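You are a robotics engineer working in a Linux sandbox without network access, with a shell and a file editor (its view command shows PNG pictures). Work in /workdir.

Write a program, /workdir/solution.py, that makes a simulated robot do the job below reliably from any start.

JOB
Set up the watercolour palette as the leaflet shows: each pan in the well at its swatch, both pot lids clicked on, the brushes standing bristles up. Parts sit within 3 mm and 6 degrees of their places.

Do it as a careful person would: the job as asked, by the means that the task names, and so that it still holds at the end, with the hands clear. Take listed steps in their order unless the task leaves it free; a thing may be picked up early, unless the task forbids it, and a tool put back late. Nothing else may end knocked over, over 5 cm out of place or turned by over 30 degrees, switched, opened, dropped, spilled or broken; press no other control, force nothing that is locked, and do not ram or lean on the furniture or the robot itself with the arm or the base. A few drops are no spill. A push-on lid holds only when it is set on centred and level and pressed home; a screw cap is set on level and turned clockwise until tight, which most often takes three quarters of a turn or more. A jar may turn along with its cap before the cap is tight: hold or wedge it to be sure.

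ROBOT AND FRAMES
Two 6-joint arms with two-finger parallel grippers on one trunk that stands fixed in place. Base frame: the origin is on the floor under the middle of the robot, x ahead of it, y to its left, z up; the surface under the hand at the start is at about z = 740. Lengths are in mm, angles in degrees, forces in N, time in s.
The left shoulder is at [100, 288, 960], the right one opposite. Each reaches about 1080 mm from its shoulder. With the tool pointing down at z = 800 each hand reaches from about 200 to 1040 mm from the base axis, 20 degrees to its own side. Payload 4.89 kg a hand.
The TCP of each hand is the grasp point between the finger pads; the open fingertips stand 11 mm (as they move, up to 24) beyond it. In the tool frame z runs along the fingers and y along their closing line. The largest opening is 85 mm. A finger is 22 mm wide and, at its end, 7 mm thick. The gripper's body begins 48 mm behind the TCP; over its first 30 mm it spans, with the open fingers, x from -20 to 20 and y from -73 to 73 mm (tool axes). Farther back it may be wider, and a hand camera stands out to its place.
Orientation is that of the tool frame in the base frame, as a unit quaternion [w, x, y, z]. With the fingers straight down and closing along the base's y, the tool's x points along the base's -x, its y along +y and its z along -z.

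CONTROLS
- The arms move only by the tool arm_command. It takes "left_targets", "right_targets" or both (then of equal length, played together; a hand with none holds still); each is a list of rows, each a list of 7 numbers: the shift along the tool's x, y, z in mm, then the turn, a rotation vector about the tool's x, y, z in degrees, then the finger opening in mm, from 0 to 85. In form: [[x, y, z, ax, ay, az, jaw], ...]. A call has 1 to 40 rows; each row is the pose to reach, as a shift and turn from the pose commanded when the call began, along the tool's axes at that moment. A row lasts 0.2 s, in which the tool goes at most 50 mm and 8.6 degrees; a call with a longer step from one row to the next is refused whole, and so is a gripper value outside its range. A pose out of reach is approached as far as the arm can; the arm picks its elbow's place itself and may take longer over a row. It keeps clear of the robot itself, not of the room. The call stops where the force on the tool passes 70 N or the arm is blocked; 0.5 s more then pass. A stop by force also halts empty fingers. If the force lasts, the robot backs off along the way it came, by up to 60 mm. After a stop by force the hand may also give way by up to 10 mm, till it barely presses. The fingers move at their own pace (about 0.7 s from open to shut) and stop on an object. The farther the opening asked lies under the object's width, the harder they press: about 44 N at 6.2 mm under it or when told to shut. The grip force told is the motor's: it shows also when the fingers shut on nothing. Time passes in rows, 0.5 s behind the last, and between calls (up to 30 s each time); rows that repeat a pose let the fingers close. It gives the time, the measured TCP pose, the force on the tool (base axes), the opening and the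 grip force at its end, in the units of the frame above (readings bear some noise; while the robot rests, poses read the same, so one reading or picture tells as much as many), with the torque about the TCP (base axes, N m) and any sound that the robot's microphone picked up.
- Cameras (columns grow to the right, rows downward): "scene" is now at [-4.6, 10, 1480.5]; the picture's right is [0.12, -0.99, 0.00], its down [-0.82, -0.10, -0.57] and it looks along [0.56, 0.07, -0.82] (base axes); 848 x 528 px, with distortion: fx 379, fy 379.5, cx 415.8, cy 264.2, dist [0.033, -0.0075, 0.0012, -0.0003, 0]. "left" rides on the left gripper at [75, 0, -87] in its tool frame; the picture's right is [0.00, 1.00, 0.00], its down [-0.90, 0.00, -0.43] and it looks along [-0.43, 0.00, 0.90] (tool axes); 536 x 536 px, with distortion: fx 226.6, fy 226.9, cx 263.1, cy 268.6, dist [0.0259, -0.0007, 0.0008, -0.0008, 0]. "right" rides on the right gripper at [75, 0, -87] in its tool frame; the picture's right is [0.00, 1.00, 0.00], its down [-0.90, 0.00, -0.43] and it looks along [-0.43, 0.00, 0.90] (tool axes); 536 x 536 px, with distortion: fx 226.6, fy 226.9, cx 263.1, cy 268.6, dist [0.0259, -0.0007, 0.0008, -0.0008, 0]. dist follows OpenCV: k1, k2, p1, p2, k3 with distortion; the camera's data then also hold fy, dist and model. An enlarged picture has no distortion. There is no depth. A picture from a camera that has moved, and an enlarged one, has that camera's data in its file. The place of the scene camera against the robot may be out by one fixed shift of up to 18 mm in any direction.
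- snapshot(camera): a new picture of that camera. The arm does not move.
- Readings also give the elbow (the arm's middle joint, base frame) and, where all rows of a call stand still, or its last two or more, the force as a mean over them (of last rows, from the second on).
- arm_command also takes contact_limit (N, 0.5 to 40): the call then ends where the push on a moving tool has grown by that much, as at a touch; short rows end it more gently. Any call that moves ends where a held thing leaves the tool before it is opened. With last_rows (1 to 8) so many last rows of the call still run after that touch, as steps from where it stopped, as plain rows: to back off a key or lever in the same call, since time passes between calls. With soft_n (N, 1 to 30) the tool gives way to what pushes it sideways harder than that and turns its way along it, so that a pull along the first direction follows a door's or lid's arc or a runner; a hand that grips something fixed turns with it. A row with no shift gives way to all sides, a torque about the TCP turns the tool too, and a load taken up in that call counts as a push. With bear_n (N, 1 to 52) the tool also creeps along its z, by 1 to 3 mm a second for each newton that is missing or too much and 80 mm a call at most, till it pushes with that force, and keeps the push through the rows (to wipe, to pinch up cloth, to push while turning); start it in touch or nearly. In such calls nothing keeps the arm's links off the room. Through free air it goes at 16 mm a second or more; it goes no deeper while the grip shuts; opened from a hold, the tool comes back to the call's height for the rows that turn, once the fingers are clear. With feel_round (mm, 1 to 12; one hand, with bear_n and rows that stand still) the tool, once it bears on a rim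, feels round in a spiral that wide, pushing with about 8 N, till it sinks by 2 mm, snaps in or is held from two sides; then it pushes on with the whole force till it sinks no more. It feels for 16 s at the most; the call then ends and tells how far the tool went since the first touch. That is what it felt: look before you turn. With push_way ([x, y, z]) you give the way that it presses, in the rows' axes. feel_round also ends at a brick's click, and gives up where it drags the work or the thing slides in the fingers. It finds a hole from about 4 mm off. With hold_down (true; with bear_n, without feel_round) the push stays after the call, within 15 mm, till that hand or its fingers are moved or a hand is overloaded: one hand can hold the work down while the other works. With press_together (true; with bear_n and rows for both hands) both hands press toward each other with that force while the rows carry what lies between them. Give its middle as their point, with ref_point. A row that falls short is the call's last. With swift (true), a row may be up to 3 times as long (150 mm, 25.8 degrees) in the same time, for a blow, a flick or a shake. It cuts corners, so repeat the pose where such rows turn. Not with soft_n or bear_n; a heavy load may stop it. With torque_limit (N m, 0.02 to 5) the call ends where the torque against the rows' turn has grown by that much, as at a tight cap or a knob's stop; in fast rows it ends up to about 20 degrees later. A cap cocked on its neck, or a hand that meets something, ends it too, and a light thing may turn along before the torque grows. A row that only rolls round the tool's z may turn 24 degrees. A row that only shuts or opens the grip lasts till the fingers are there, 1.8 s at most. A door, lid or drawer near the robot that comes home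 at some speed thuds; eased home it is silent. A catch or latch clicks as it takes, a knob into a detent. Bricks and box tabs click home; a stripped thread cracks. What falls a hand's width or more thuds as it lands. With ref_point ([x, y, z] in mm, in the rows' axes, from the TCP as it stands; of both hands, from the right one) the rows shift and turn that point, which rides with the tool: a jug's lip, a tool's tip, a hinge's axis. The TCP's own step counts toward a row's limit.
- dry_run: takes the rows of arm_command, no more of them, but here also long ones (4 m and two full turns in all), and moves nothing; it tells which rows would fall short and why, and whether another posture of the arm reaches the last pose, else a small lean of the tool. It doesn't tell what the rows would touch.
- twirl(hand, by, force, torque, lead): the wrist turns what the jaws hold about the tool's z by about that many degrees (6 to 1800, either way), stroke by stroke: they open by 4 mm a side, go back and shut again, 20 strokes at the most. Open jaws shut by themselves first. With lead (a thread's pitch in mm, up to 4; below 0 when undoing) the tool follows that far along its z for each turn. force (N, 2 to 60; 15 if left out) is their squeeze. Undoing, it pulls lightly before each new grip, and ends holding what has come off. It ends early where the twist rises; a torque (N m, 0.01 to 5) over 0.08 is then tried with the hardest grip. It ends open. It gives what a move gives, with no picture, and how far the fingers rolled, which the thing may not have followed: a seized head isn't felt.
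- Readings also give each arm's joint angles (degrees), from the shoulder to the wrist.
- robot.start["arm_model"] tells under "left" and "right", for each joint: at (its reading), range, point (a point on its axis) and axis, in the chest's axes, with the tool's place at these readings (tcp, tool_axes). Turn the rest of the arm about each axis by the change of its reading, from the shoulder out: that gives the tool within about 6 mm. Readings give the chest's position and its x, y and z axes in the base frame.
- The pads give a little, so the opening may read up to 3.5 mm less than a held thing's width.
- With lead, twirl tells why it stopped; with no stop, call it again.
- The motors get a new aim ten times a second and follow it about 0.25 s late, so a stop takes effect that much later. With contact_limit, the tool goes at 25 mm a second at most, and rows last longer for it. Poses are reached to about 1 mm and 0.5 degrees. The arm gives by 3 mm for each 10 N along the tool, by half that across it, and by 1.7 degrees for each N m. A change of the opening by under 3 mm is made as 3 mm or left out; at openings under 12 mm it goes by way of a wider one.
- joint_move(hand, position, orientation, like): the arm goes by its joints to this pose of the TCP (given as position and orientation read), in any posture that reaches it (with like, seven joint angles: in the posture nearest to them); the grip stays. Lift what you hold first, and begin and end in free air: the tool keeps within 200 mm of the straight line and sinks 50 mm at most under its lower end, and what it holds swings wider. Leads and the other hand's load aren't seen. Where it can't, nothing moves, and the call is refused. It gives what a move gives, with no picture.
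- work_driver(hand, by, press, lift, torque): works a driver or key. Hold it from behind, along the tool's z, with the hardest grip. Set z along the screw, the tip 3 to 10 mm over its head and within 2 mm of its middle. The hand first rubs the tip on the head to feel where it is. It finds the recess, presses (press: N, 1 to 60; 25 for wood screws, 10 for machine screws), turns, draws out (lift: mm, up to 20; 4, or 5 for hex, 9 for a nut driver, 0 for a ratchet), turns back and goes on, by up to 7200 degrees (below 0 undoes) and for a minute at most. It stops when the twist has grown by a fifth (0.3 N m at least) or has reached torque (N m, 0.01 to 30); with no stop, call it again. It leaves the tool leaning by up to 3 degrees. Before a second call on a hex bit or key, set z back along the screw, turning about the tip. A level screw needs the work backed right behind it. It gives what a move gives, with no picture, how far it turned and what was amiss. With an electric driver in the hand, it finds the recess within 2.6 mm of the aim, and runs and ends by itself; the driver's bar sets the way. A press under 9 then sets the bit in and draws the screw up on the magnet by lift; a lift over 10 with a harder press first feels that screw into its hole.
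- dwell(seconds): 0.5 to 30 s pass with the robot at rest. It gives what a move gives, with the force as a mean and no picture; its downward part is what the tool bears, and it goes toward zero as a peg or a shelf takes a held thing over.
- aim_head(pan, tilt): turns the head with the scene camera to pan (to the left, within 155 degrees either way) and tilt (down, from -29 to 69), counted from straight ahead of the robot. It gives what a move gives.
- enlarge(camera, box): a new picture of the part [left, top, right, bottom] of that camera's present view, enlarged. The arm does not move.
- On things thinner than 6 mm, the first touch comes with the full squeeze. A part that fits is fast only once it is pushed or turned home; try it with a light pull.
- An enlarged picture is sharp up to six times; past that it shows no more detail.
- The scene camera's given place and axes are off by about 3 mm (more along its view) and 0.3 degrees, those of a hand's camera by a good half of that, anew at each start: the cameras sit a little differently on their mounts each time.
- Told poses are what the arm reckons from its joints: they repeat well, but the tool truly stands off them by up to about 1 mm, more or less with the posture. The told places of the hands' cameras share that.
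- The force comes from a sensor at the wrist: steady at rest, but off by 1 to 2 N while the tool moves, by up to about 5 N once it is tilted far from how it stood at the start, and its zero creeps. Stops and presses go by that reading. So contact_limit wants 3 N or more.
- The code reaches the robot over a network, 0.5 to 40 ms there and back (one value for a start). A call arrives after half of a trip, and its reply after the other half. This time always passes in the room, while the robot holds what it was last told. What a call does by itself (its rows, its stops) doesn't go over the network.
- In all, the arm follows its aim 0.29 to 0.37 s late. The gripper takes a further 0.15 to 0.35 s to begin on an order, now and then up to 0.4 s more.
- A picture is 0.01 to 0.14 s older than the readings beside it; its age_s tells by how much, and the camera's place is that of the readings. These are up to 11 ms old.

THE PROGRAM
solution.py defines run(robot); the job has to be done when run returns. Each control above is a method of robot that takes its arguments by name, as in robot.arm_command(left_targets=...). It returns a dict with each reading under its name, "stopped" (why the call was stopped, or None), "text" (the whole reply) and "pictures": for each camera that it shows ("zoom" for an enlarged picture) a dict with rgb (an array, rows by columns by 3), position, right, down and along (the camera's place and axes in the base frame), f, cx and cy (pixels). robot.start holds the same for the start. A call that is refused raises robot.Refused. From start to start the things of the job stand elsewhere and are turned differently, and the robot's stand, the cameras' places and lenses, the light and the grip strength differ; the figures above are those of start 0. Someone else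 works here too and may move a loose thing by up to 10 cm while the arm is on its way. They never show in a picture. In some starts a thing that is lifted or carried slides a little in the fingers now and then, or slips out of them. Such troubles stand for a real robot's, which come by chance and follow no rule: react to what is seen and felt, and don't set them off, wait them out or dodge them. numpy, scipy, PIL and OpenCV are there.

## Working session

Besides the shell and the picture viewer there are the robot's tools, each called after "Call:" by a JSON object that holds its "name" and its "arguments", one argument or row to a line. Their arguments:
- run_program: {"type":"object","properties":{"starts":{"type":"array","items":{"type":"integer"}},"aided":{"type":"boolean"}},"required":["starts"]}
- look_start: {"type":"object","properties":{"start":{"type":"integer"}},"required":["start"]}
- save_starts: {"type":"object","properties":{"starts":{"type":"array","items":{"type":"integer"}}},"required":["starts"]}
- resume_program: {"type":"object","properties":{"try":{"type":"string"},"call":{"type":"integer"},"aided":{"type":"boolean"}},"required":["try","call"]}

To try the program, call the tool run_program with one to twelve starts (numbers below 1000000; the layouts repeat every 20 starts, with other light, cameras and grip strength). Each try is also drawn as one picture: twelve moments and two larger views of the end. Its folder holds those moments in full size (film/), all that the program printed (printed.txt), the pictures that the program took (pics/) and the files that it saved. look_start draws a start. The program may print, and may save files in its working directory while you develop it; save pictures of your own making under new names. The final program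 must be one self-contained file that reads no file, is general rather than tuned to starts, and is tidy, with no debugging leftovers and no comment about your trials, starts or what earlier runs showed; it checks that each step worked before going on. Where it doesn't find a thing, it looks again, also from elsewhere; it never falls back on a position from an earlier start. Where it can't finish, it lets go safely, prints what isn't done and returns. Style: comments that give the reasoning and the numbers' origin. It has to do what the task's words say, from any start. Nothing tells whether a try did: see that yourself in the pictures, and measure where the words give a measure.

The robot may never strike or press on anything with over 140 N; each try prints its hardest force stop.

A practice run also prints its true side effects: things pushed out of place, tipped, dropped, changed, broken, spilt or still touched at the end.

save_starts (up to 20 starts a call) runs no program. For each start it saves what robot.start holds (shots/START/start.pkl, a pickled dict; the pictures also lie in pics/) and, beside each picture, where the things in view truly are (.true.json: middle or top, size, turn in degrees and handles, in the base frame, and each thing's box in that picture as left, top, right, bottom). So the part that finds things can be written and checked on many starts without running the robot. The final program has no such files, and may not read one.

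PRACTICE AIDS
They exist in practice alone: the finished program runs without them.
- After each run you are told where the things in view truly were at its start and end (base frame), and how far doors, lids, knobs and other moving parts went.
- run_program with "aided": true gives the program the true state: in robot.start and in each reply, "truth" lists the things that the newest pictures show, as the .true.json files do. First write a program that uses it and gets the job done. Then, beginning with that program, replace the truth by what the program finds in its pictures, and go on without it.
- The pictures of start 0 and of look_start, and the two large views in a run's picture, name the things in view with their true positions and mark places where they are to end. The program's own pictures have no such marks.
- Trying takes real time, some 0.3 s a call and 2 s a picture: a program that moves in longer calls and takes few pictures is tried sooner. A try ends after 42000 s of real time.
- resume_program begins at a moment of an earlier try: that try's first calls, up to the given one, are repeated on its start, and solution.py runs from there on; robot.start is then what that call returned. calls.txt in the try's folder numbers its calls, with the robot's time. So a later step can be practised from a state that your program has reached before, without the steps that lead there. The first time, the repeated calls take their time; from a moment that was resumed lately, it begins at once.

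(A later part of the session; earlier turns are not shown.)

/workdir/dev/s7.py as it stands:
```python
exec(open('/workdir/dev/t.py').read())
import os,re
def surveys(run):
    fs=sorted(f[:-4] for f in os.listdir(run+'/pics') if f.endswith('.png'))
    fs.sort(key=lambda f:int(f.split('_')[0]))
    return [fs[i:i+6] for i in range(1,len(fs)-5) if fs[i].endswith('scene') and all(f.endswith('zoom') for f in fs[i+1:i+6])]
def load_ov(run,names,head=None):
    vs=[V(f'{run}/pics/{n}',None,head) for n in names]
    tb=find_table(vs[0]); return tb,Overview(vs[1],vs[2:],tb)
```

Call:
{"name": "run_program", "arguments": {
  "starts": [70,71,72,73,74,75,76,77,78,79]
}}

```text
start 70: the program ran to its end; ended at 614 s after 486 calls; force stops 0; side effects: none; picture: runs/043_start70/film.png
truly, at the start (base frame, mm): wooden palette middle [590.0, 123.0, 751.0], turned -90.0 degrees; deep white pan middle [430.0, 499.0, 746.0], turned 103.0 degrees; deep silver pan middle [431.0, 172.0, 746.0], turned 115.0 degrees; deep gold pan middle [420.0, 323.0, 746.0], turned -61.0 degrees; deep copper pan middle [695.0, 347.0, 746.0], turned -156.0 degrees; deep bronze pan middle [412.0, 19.0, 746.0], turned -13.0 degrees; deep red pan middle [521.0, 380.0, 746.0], turned -75.0 degrees; deep pink pan middle [415.0, 247.0, 746.0], turned -13.0 degrees; deep purple pan middle [518.0, 311.0, 746.0], turned -90.0 degrees; deep blue pan middle [412.0, 80.0, 746.0], turned 23.0 degrees; deep teal pan middle [487.0, 451.0, 746.0], turned -103.0 degrees; deep green pan middle [415.0, 387.0, 746.0], turned 141.0 degrees; deep black pan middle [755.0, 441.0, 746.0], turned 95.0 degrees; steel water pot middle [603.0, -133.0, 757.0], turned -73.0 degrees; steel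 water pot middle [536.0, -93.0, 757.0], turned -66.0 degrees; mixing dish middle [380.0, -48.0, 748.0], turned 120.0 degrees
truly, at the end (base frame, mm): wooden palette middle [590.0, 123.0, 751.0], turned -90.0 degrees; deep white pan middle [648.0, 245.0, 763.0], turned 30.0 degrees; deep silver pan middle [648.0, 197.0, 763.0], turned 62.0 degrees; deep gold pan middle [649.0, 149.0, 763.0], turned -36.0 degrees; deep copper pan middle [648.0, 101.0, 763.0], turned 132.0 degrees; deep bronze pan middle [595.0, 245.0, 763.0], turned 34.0 degrees; deep red pan middle [594.0, 197.0, 763.0], turned -39.0 degrees; deep pink pan middle [594.0, 149.0, 763.0], turned -59.0 degrees; deep purple pan middle [594.0, 101.0, 763.0], turned -67.0 degrees; deep blue pan middle [540.0, 245.0, 763.0], turned 34.0 degrees; deep teal pan middle [540.0, 198.0, 763.0], turned -102.0 degrees; deep green pan middle [541.0, 149.0, 763.0], turned 83.0 degrees; deep black pan middle [540.0, 102.0, 763.0], turned 118.0 degrees; steel water pot middle [644.0, -1.0, 774.0], turned -13.0 degrees; steel water pot middle [645.0, 50.0, 774.0], turned -102.0 degrees; mixing dish middle [550.0, 45.0, 765.0], turned 120.0 degrees
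The palette is set up.

start 71: the program ran to its end; ended at 657 s after 484 calls; force stops 0; side effects: none; picture: runs/043_start71/film.png
truly, at the start (base frame, mm): wooden palette middle [759.0, 177.0, 751.0], turned 95.0 degrees; deep white pan middle [670.0, 454.0, 746.0], turned 145.0 degrees; deep silver pan middle [555.0, 161.0, 746.0], turned -68.0 degrees; deep gold pan middle [525.0, 418.0, 746.0], turned 126.0 degrees; deep copper pan middle [780.0, 376.0, 746.0], turned 4.0 degrees; deep bronze pan middle [625.0, 225.0, 746.0], turned -77.0 degrees; deep red pan middle [757.0, 485.0, 746.0], turned -92.0 degrees; deep pink pan middle [524.0, 252.0, 746.0], turned 116.0 degrees; deep purple pan middle [834.0, 381.0, 746.0], turned -73.0 degrees; deep blue pan middle [598.0, 89.0, 746.0], turned -108.0 degrees; deep teal pan middle [595.0, 356.0, 746.0], turned -71.0 degrees; deep green pan middle [594.0, 476.0, 746.0], turned 57.0 degrees; deep black pan middle [735.0, 429.0, 746.0], turned 4.0 degrees; steel water pot middle [908.0, -94.0, 757.0], turned 167.0 degrees; steel water pot middle [722.0, -80.0, 757.0], turned -122.0 degrees; mixing dish middle [792.0, -24.0, 748.0], turned 178.0 degrees
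truly, at the end (base frame, mm): wooden palette middle [759.0, 177.0, 751.0], turned 95.0 degrees; deep white pan middle [712.0, 50.0, 763.0], turned 108.0 degrees; deep silver pan middle [707.0, 99.0, 763.0], turned -117.0 degrees; deep gold pan middle [704.0, 146.0, 763.0], turned 43.0 degrees; deep copper pan middle [700.0, 194.0, 763.0], turned 28.0 degrees; deep bronze pan middle [765.0, 55.0, 763.0], turned -78.0 degrees; deep red pan middle [761.0, 103.0, 763.0], turned -80.0 degrees; deep pink pan middle [757.0, 150.0, 763.0], turned 69.0 degrees; deep purple pan middle [754.0, 199.0, 763.0], turned -145.0 degrees; deep blue pan middle [819.0, 60.0, 763.0], turned -106.0 degrees; deep teal pan middle [815.0, 107.0, 763.0], turned -130.0 degrees; deep green pan middle [812.0, 156.0, 763.0], turned 56.0 degrees; deep black pan middle [807.0, 203.0, 763.0], turned -56.0 degrees; steel water pot middle [695.0, 295.0, 774.0], turned -109.0 degrees; steel water pot middle [698.0, 245.0, 774.0], turned -160.0 degrees; mixing dish middle [793.0, 258.0, 765.0], turned -170.0 degrees
The palette is set up.

start 72: the program ran to its end; ended at 686 s after 521 calls; force stops 0; side effects: none; picture: runs/043_start72/film.png
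truly, at the start (base frame, mm): wooden palette middle [667.0, 176.0, 751.0], turned -91.0 degrees; deep white pan middle [466.0, 365.0, 746.0], turned -22.0 degrees; deep silver pan middle [500.0, 300.0, 746.0], turned -93.0 degrees; deep gold pan middle [407.0, 326.0, 746.0], turned -101.0 degrees; deep copper pan middle [722.0, 405.0, 746.0], turned -90.0 degrees; deep bronze pan middle [518.0, 169.0, 746.0], turned 58.0 degrees; deep red pan middle [569.0, 432.0, 746.0], turned -87.0 degrees; deep pink pan middle [422.0, 222.0, 746.0], turned -176.0 degrees; deep purple pan middle [629.0, 385.0, 746.0], turned -120.0 degrees; deep blue pan middle [424.0, 104.0, 746.0], turned 69.0 degrees; deep teal pan middle [573.0, 361.0, 746.0], turned -87.0 degrees; deep green pan middle [431.0, 470.0, 746.0], turned -135.0 degrees; deep black pan middle [548.0, 519.0, 746.0], turned -32.0 degrees; steel water pot middle [697.0, -59.0, 757.0], turned 54.0 degrees; steel water pot middle [572.0, -22.0, 757.0], turned -105.0 degrees; mixing dish middle [412.0, -94.0, 748.0], turned -50.0 degrees
truly, at the end (base frame, mm): wooden palette middle [667.0, 176.0, 751.0], turned -91.0 degrees; deep white pan middle [728.0, 297.0, 763.0], turned -18.0 degrees; deep silver pan middle [727.0, 249.0, 763.0], turned -165.0 degrees; deep gold pan middle [726.0, 201.0, 763.0], turned -41.0 degrees; deep copper pan middle [724.0, 154.0, 763.0], turned -28.0 degrees; deep bronze pan middle [674.0, 298.0, 763.0], turned 70.0 degrees; deep red pan middle [673.0, 250.0, 763.0], turned -51.0 degrees; deep pink pan middle [671.0, 203.0, 763.0], turned -156.0 degrees; deep purple pan middle [670.0, 155.0, 763.0], turned -85.0 degrees; deep blue pan middle [620.0, 300.0, 763.0], turned 93.0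 degrees; deep teal pan middle [618.0, 252.0, 763.0], turned -99.0 degrees; deep green pan middle [618.0, 204.0, 763.0], turned -111.0 degrees; deep black pan middle [616.0, 156.0, 763.0], turned -31.0 degrees; steel water pot middle [719.0, 102.0, 774.0], turned 92.0 degrees; steel water pot middle [719.0, 51.0, 774.0], turned -105.0 degrees; mixing dish middle [625.0, 100.0, 765.0], turned -50.0 degrees
pink pan: it is not where it was seen
The palette is set up.

start 73: the program ran to its end; ended at 719 s after 516 calls; force stops 0; side effects: none; picture: runs/043_start73/film.png
truly, at the start (base frame, mm): wooden palette middle [740.0, 173.0, 751.0], turned -90.0 degrees; deep white pan middle [659.0, 494.0, 746.0], turned -57.0 degrees; deep silver pan middle [588.0, 243.0, 746.0], turned -135.0 degrees; deep gold pan middle [578.0, 393.0, 746.0], turned 42.0 degrees; deep copper pan middle [813.0, 391.0, 746.0], turned -87.0 degrees; deep bronze pan middle [600.0, 15.0, 746.0], turned -77.0 degrees; deep red pan middle [798.0, 489.0, 746.0], turned -149.0 degrees; deep pink pan middle [550.0, 307.0, 746.0], turned -28.0 degrees; deep purple pan middle [717.0, 388.0, 746.0], turned -19.0 degrees; deep blue pan middle [575.0, 178.0, 746.0], turned 110.0 degrees; deep teal pan middle [655.0, 383.0, 746.0], turned -118.0 degrees; deep green pan middle [557.0, 483.0, 746.0], turned 56.0 degrees; deep black pan middle [888.0, 494.0, 746.0], turned 68.0 degrees; steel water pot middle [842.0, -59.0, 757.0], turned 10.0 degrees; steel water pot middle [736.0, -16.0, 757.0], turned 3.0 degrees; mixing dish middle [508.0, -54.0, 748.0], turned 178.0 degrees
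truly, at the end (base frame, mm): wooden palette middle [740.0, 173.0, 751.0], turned -90.0 degrees; deep white pan middle [798.0, 295.0, 763.0], turned -105.0 degrees; deep silver pan middle [798.0, 247.0, 763.0], turned -86.0 degrees; deep gold pan middle [798.0, 199.0, 763.0], turned 101.0 degrees; deep copper pan middle [798.0, 151.0, 763.0], turned -27.0 degrees; deep bronze pan middle [744.0, 295.0, 763.0], turned -53.0 degrees; deep red pan middle [745.0, 247.0, 763.0], turned -30.0 degrees; deep pink pan middle [744.0, 198.0, 763.0], turned 20.0 degrees; deep purple pan middle [745.0, 150.0, 763.0], turned 19.0 degrees; deep blue pan middle [690.0, 295.0, 763.0], turned 121.0 degrees; deep teal pan middle [690.0, 247.0, 763.0], turned -83.0 degrees; deep green pan middle [690.0, 199.0, 763.0], turned 105.0 degrees; deep black pan middle [690.0, 151.0, 763.0], turned 67.0 degrees; steel water pot middle [795.0, 100.0, 774.0], turned -25.0 degrees; steel water pot middle [794.0, 49.0, 774.0], turned -10.0 degrees; mixing dish middle [700.0, 95.0, 765.0], turned 166.0 degrees
The palette is set up.

start 74: the program ran to its end; ended at 690 s after 513 calls; force stops 0; side effects: none; picture: runs/043_start74/film.png
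truly, at the start (base frame, mm): wooden palette middle [744.0, 145.0, 751.0], turned -90.0 degrees; deep white pan middle [612.0, 457.0, 746.0], turned -92.0 degrees; deep silver pan middle [599.0, 194.0, 746.0], turned 44.0 degrees; deep gold pan middle [493.0, 371.0, 746.0], turned -13.0 degrees; deep copper pan middle [799.0, 334.0, 746.0], turned -90.0 degrees; deep bronze pan middle [544.0, 22.0, 746.0], turned 169.0 degrees; deep red pan middle [695.0, 415.0, 746.0], turned -88.0 degrees; deep pink pan middle [524.0, 238.0, 746.0], turned 162.0 degrees; deep purple pan middle [722.0, 359.0, 746.0], turned -101.0 degrees; deep blue pan middle [527.0, 93.0, 746.0], turned -169.0 degrees; deep teal pan middle [618.0, 278.0, 746.0], turned -150.0 degrees; deep green pan middle [654.0, 350.0, 746.0], turned -154.0 degrees; deep black pan middle [861.0, 418.0, 746.0], turned -88.0 degrees; steel water pot middle [775.0, -73.0, 757.0], turned 11.0 degrees; steel water pot middle [700.0, -87.0, 757.0], turned -166.0 degrees; mixing dish middle [613.0, -64.0, 748.0], turned -75.0 degrees
truly, at the end (base frame, mm): wooden palette middle [744.0, 145.0, 751.0], turned -90.0 degrees; deep white pan middle [801.0, 268.0, 763.0], turned -152.0 degrees; deep silver pan middle [802.0, 220.0, 763.0], turned -15.0 degrees; deep gold pan middle [802.0, 172.0, 763.0], turned 47.0 degrees; deep copper pan middle [803.0, 124.0, 763.0], turned -101.0 degrees; deep bronze pan middle [747.0, 268.0, 763.0], turned -180.0 degrees; deep red pan middle [748.0, 220.0, 763.0], turned -52.0 degrees; deep pink pan middle [748.0, 172.0, 763.0], turned 114.0 degrees; deep purple pan middle [748.0, 124.0, 763.0], turned -161.0 degrees; deep blue pan middle [694.0, 267.0, 763.0], turned -157.0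 degrees; deep teal pan middle [693.0, 219.0, 763.0], turned 161.0 degrees; deep green pan middle [694.0, 171.0, 763.0], turned 146.0 degrees; deep black pan middle [694.0, 123.0, 763.0], turned -52.0 degrees; steel water pot middle [799.0, 21.0, 774.0], turned 87.0 degrees; steel water pot middle [799.0, 72.0, 774.0], turned 145.0 degrees; mixing dish middle [705.0, 67.0, 765.0], turned -75.0 degrees
The palette is set up.

start 75: the program ran to its end; ended at 680 s after 525 calls; force stops 0; side effects: none; picture: runs/043_start75/film.png
truly, at the start (base frame, mm): wooden palette middle [577.0, 179.0, 751.0], turned -93.0 degrees; deep white pan middle [540.0, 550.0, 746.0], turned -117.0 degrees; deep silver pan middle [360.0, 267.0, 746.0], turned 171.0 degrees; deep gold pan middle [370.0, 402.0, 746.0], turned -41.0 degrees; deep copper pan middle [676.0, 387.0, 746.0], turned -93.0 degrees; deep bronze pan middle [407.0, 93.0, 746.0], turned 81.0 degrees; deep red pan middle [564.0, 484.0, 746.0], turned -66.0 degrees; deep pink pan middle [438.0, 228.0, 746.0], turned -162.0 degrees; deep purple pan middle [436.0, 305.0, 746.0], turned 96.0 degrees; deep blue pan middle [365.0, 150.0, 746.0], turned -149.0 degrees; deep teal pan middle [518.0, 387.0, 746.0], turned -78.0 degrees; deep green pan middle [396.0, 493.0, 746.0], turned 116.0 degrees; deep black pan middle [578.0, 424.0, 746.0], turned 57.0 degrees; steel water pot middle [666.0, -30.0, 757.0], turned 0.0 degrees; steel water pot middle [555.0, -47.0, 757.0], turned 103.0 degrees; mixing dish middle [409.0, -22.0, 748.0], turned 179.0 degrees
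truly, at the end (base frame, mm): wooden palette middle [577.0, 179.0, 751.0], turned -93.0 degrees; deep white pan middle [643.0, 297.0, 763.0], turned 171.0 degrees; deep silver pan middle [640.0, 250.0, 763.0], turned -117.0 degrees; deep gold pan middle [637.0, 201.0, 763.0], turned -4.0 degrees; deep copper pan middle [635.0, 154.0, 763.0], turned -32.0 degrees; deep bronze pan middle [589.0, 301.0, 763.0], turned 104.0 degrees; deep red pan middle [586.0, 252.0, 763.0], turned 174.0 degrees; deep pink pan middle [583.0, 205.0, 763.0], turned -102.0 degrees; deep purple pan middle [580.0, 156.0, 763.0], turned 145.0 degrees; deep blue pan middle [535.0, 303.0, 763.0], turned -125.0 degrees; deep teal pan middle [532.0, 255.0, 763.0], turned -42.0 degrees; deep green pan middle [530.0, 208.0, 763.0], turned 129.0 degrees; deep black pan middle [527.0, 160.0, 763.0], turned 93.0 degrees; steel water pot middle [628.0, 103.0, 774.0], turned 35.0 degrees; steel water pot middle [624.0, 52.0, 774.0], turned 139.0 degrees; mixing dish middle [533.0, 104.0, 765.0], turned 166.0 degrees
The palette is set up.

start 76: the program ran to its end; ended at 642 s after 505 calls; force stops 0; side effects: none; picture: runs/043_start76/film.png
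truly, at the start (base frame, mm): wooden palette middle [536.0, 123.0, 751.0], turned -96.0 degrees; deep white pan middle [501.0, 350.0, 746.0], turned 77.0 degrees; deep silver pan middle [402.0, 146.0, 746.0], turned -86.0 degrees; deep gold pan middle [336.0, 403.0, 746.0], turned 21.0 degrees; deep copper pan middle [568.0, 315.0, 746.0], turned 86.0 degrees; deep bronze pan middle [399.0, -16.0, 746.0], turned -91.0 degrees; deep red pan middle [429.0, 417.0, 746.0], turned -52.0 degrees; deep pink pan middle [344.0, 189.0, 746.0], turned 125.0 degrees; deep purple pan middle [566.0, 369.0, 746.0], turned -172.0 degrees; deep blue pan middle [312.0, 66.0, 746.0], turned -111.0 degrees; deep teal pan middle [396.0, 299.0, 746.0], turned 90.0 degrees; deep green pan middle [412.0, 539.0, 746.0], turned -159.0 degrees; deep black pan middle [660.0, 443.0, 746.0], turned -174.0 degrees; steel water pot middle [610.0, -83.0, 757.0], turned -76.0 degrees; steel water pot middle [528.0, -86.0, 757.0], turned -112.0 degrees; mixing dish middle [295.0, 290.0, 748.0], turned -55.0 degrees
truly, at the end (base frame, mm): wooden palette middle [536.0, 123.0, 751.0], turned -96.0 degrees; deep white pan middle [606.0, 238.0, 763.0], turned 64.0 degrees; deep silver pan middle [601.0, 191.0, 763.0], turned -134.0 degrees; deep gold pan middle [596.0, 143.0, 763.0], turned -28.0 degrees; deep copper pan middle [592.0, 95.0, 763.0], turned 98.0 degrees; deep bronze pan middle [552.0, 244.0, 763.0], turned -91.0 degrees; deep red pan middle [547.0, 196.0, 763.0], turned -131.0 degrees; deep pink pan middle [542.0, 148.0, 763.0], turned 76.0 degrees; deep purple pan middle [538.0, 100.0, 763.0], turned -137.0 degrees; deep blue pan middle [498.0, 249.0, 763.0], turned -88.0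 degrees; deep teal pan middle [494.0, 201.0, 763.0], turned 137.0 degrees; deep green pan middle [488.0, 153.0, 763.0], turned -139.0 degrees; deep black pan middle [484.0, 106.0, 763.0], turned 53.0 degrees; steel water pot middle [578.0, -6.0, 774.0], turned -76.0 degrees; steel water pot middle [583.0, 45.0, 774.0], turned -88.0 degrees; mixing dish middle [489.0, 49.0, 765.0], turned -104.0 degrees
green pan: no free way for the left arm
The palette is set up.

start 77: the program ran to its end; ended at 644 s after 506 calls; force stops 0; side effects: none; picture: runs/043_start77/film.png
truly, at the start (base frame, mm): wooden palette middle [643.0, 103.0, 751.0], turned -94.0 degrees; deep white pan middle [502.0, 405.0, 746.0], turned -73.0 degrees; deep silver pan middle [506.0, 149.0, 746.0], turned 38.0 degrees; deep gold pan middle [435.0, 326.0, 746.0], turned 67.0 degrees; deep copper pan middle [729.0, 331.0, 746.0], turned -61.0 degrees; deep bronze pan middle [469.0, 3.0, 746.0], turned 49.0 degrees; deep red pan middle [587.0, 422.0, 746.0], turned -179.0 degrees; deep pink pan middle [488.0, 210.0, 746.0], turned 17.0 degrees; deep purple pan middle [635.0, 296.0, 746.0], turned -85.0 degrees; deep blue pan middle [437.0, 143.0, 746.0], turned 87.0 degrees; deep teal pan middle [499.0, 300.0, 746.0], turned -89.0 degrees; deep green pan middle [418.0, 426.0, 746.0], turned 23.0 degrees; deep black pan middle [761.0, 429.0, 746.0], turned -173.0 degrees; steel water pot middle [737.0, -96.0, 757.0], turned -113.0 degrees; steel water pot middle [610.0, -93.0, 757.0], turned -86.0 degrees; mixing dish middle [498.0, -210.0, 748.0], turned 171.0 degrees
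truly, at the end (base frame, mm): wooden palette middle [643.0, 103.0, 751.0], turned -94.0 degrees; deep white pan middle [710.0, 220.0, 763.0], turned -120.0 degrees; deep silver pan middle [706.0, 173.0, 763.0], turned -9.0 degrees; deep gold pan middle [702.0, 124.0, 763.0], turned -6.0 degrees; deep copper pan middle [699.0, 77.0, 763.0], turned -134.0 degrees; deep bronze pan middle [656.0, 224.0, 763.0], turned 72.0 degrees; deep red pan middle [652.0, 177.0, 763.0], turned 86.0 degrees; deep pink pan middle [649.0, 129.0, 763.0], turned -31.0 degrees; deep purple pan middle [645.0, 81.0, 763.0], turned -109.0 degrees; deep blue pan middle [603.0, 229.0, 763.0], turned 100.0 degrees; deep teal pan middle [599.0, 181.0, 763.0], turned -41.0 degrees; deep green pan middle [595.0, 133.0, 763.0], turned -74.0 degrees; deep black pan middle [591.0, 86.0, 763.0], turned 79.0 degrees; steel water pot middle [687.0, -24.0, 774.0], turned -42.0 degrees; steel water pot middle [691.0, 27.0, 774.0], turned -86.0 degrees; mixing dish middle [597.0, 29.0, 765.0], turned -113.0 degrees
The palette is set up.

start 78: the program ran to its end; ended at 765 s after 542 calls; force stops 0; side effects: none; picture: runs/043_start78/film.png
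truly, at the start (base frame, mm): wooden palette middle [599.0, 116.0, 751.0], turned -90.0 degrees; deep white pan middle [483.0, 438.0, 746.0], turned -76.0 degrees; deep silver pan middle [452.0, 169.0, 746.0], turned 33.0 degrees; deep gold pan middle [436.0, 250.0, 746.0], turned 148.0 degrees; deep copper pan middle [679.0, 326.0, 746.0], turned 135.0 degrees; deep bronze pan middle [450.0, -40.0, 746.0], turned -42.0 degrees; deep red pan middle [544.0, 394.0, 746.0], turned -88.0 degrees; deep pink pan middle [353.0, 199.0, 746.0], turned 153.0 degrees; deep purple pan middle [616.0, 316.0, 746.0], turned 37.0 degrees; deep blue pan middle [428.0, 24.0, 746.0], turned -168.0 degrees; deep teal pan middle [536.0, 316.0, 746.0], turned 54.0 degrees; deep green pan middle [414.0, 345.0, 746.0], turned -141.0 degrees; deep black pan middle [605.0, 436.0, 746.0], turned -59.0 degrees; steel water pot middle [684.0, -99.0, 757.0], turned -179.0 degrees; steel water pot middle [561.0, -125.0, 757.0], turned -116.0 degrees; mixing dish middle [724.0, -211.0, 748.0], turned -66.0 degrees
truly, at the end (base frame, mm): wooden palette middle [600.0, 116.0, 751.0], turned -90.0 degrees; deep white pan middle [658.0, 238.0, 763.0], turned -124.0 degrees; deep silver pan middle [658.0, 189.0, 763.0], turned -27.0 degrees; deep gold pan middle [658.0, 141.0, 763.0], turned 111.0 degrees; deep copper pan middle [658.0, 94.0, 763.0], turned 63.0 degrees; deep bronze pan middle [603.0, 237.0, 763.0], turned -19.0 degrees; deep red pan middle [604.0, 189.0, 763.0], turned -162.0 degrees; deep pink pan middle [604.0, 141.0, 763.0], turned 118.0 degrees; deep purple pan middle [604.0, 94.0, 763.0], turned -11.0 degrees; deep blue pan middle [550.0, 237.0, 763.0], turned -145.0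 degrees; deep teal pan middle [549.0, 190.0, 763.0], turned 5.0 degrees; deep green pan middle [550.0, 141.0, 763.0], turned 159.0 degrees; deep black pan middle [550.0, 94.0, 763.0], turned 60.0 degrees; steel water pot middle [654.0, -9.0, 774.0], turned -119.0 degrees; steel water pot middle [653.0, 43.0, 774.0], turned -96.0 degrees; mixing dish middle [560.0, 37.0, 765.0], turned -66.0 degrees
gold pan: it is not where it was seen
The palette is set up.

start 79: the program ran to its end; ended at 659 s after 502 calls; force stops 0; side effects: none; picture: runs/043_start79/film.png
truly, at the start (base frame, mm): wooden palette middle [658.0, 158.0, 751.0], turned -86.0 degrees; deep white pan middle [557.0, 462.0, 746.0], turned -70.0 degrees; deep silver pan middle [426.0, 152.0, 746.0], turned 19.0 degrees; deep gold pan middle [508.0, 267.0, 746.0], turned 18.0 degrees; deep copper pan middle [706.0, 390.0, 746.0], turned 165.0 degrees; deep bronze pan middle [517.0, 98.0, 746.0], turned 109.0 degrees; deep red pan middle [563.0, 561.0, 746.0], turned -51.0 degrees; deep pink pan middle [451.0, 281.0, 746.0], turned -83.0 degrees; deep purple pan middle [633.0, 423.0, 746.0], turned -111.0 degrees; deep blue pan middle [485.0, 192.0, 746.0], turned 155.0 degrees; deep teal pan middle [479.0, 337.0, 746.0], turned -83.0 degrees; deep green pan middle [432.0, 504.0, 746.0], turned 115.0 degrees; deep black pan middle [687.0, 488.0, 746.0], turned 11.0 degrees; steel water pot middle [676.0, -46.0, 757.0], turned -79.0 degrees; steel water pot middle [616.0, -34.0, 757.0], turned -94.0 degrees; mixing dish middle [567.0, -181.0, 748.0], turned -86.0 degrees
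truly, at the end (base frame, mm): wooden palette middle [658.0, 158.0, 751.0], turned -86.0 degrees; deep white pan middle [706.0, 284.0, 763.0], turned -94.0 degrees; deep silver pan middle [710.0, 236.0, 763.0], turned -42.0 degrees; deep gold pan middle [714.0, 189.0, 763.0], turned 91.0 degrees; deep copper pan middle [718.0, 140.0, 763.0], turned 81.0 degrees; deep bronze pan middle [652.0, 280.0, 763.0], turned 134.0 degrees; deep red pan middle [656.0, 232.0, 763.0], turned -51.0 degrees; deep pink pan middle [660.0, 185.0, 763.0], turned -155.0 degrees; deep purple pan middle [664.0, 136.0, 763.0], turned -171.0 degrees; deep blue pan middle [599.0, 275.0, 763.0], turned 168.0 degrees; deep teal pan middle [602.0, 227.0, 763.0], turned -144.0 degrees; deep green pan middle [606.0, 180.0, 763.0], turned 43.0 degrees; deep black pan middle [610.0, 132.0, 763.0], turned -73.0 degrees; steel water pot middle [718.0, 89.0, 774.0], turned -103.0 degrees; steel water pot middle [721.0, 39.0, 774.0], turned -92.0 degrees; mixing dish middle [624.0, 77.0, 765.0], turned -111.0 degrees
gold pan: it is not where it was seen
The palette is set up.
```

```bash
cd /workdir && python dev/ends.py runs/043_start7? 2>&1 | tail; ls runs/043_start76; grep -n "" runs/043_start76/calls.txt | sed -n 215,275p | cut -d: -f2 | xargs -n 24
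```

```text
calls.txt
film
film.png
pics
printed.txt
solution.py
215 260.9 s arm_command 216 263.3 s arm_command 217 265.0 s arm_command 218 266.0 s arm_command 219 267.7 s arm_command 220 269.3 s arm_command
221 269.4 s enlarge 222 272.7 s arm_command 223 272.7 s snapshot 224 272.8 s enlarge 225 272.8 s enlarge 226 272.8 s enlarge
227 272.9 s enlarge 228 272.9 s enlarge 229 274.9 s dry_run 230 278.1 s arm_command 231 278.1 s enlarge 232 279.3 s arm_command
233 281.3 s arm_command 234 283.0 s arm_command 235 286.1 s arm_command 236 286.1 s enlarge 237 287.4 s arm_command 238 289.9 s arm_command
239 291.6 s arm_command 240 292.6 s arm_command 241 294.3 s arm_command 242 295.9 s arm_command 243 295.9 s enlarge 244 299.5 s arm_command
245 299.5 s snapshot 246 299.5 s enlarge 247 299.6 s enlarge 248 299.6 s enlarge 249 299.6 s enlarge 250 299.7 s enlarge
251 301.3 s dry_run 252 301.7 s snapshot 253 301.8 s enlarge 254 301.8 s enlarge 255 301.8 s enlarge 256 301.9 s enlarge
257 301.9 s enlarge 258 303.5 s dry_run 259 303.6 s dry_run 260 309.0 s arm_command 261 309.0 s enlarge 262 310.4 s arm_command
263 312.4 s arm_command 264 314.3 s arm_command 265 319.6 s arm_command 266 319.6 s enlarge 267 320.9 s arm_command 268 323.2 s arm_command
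269 324.8 s arm_command 270 325.9 s arm_command 271 327.5 s arm_command 272 329.2 s arm_command 273 329.2 s enlarge 274 333.1 s arm_command
275 333.1 s snapshot
```

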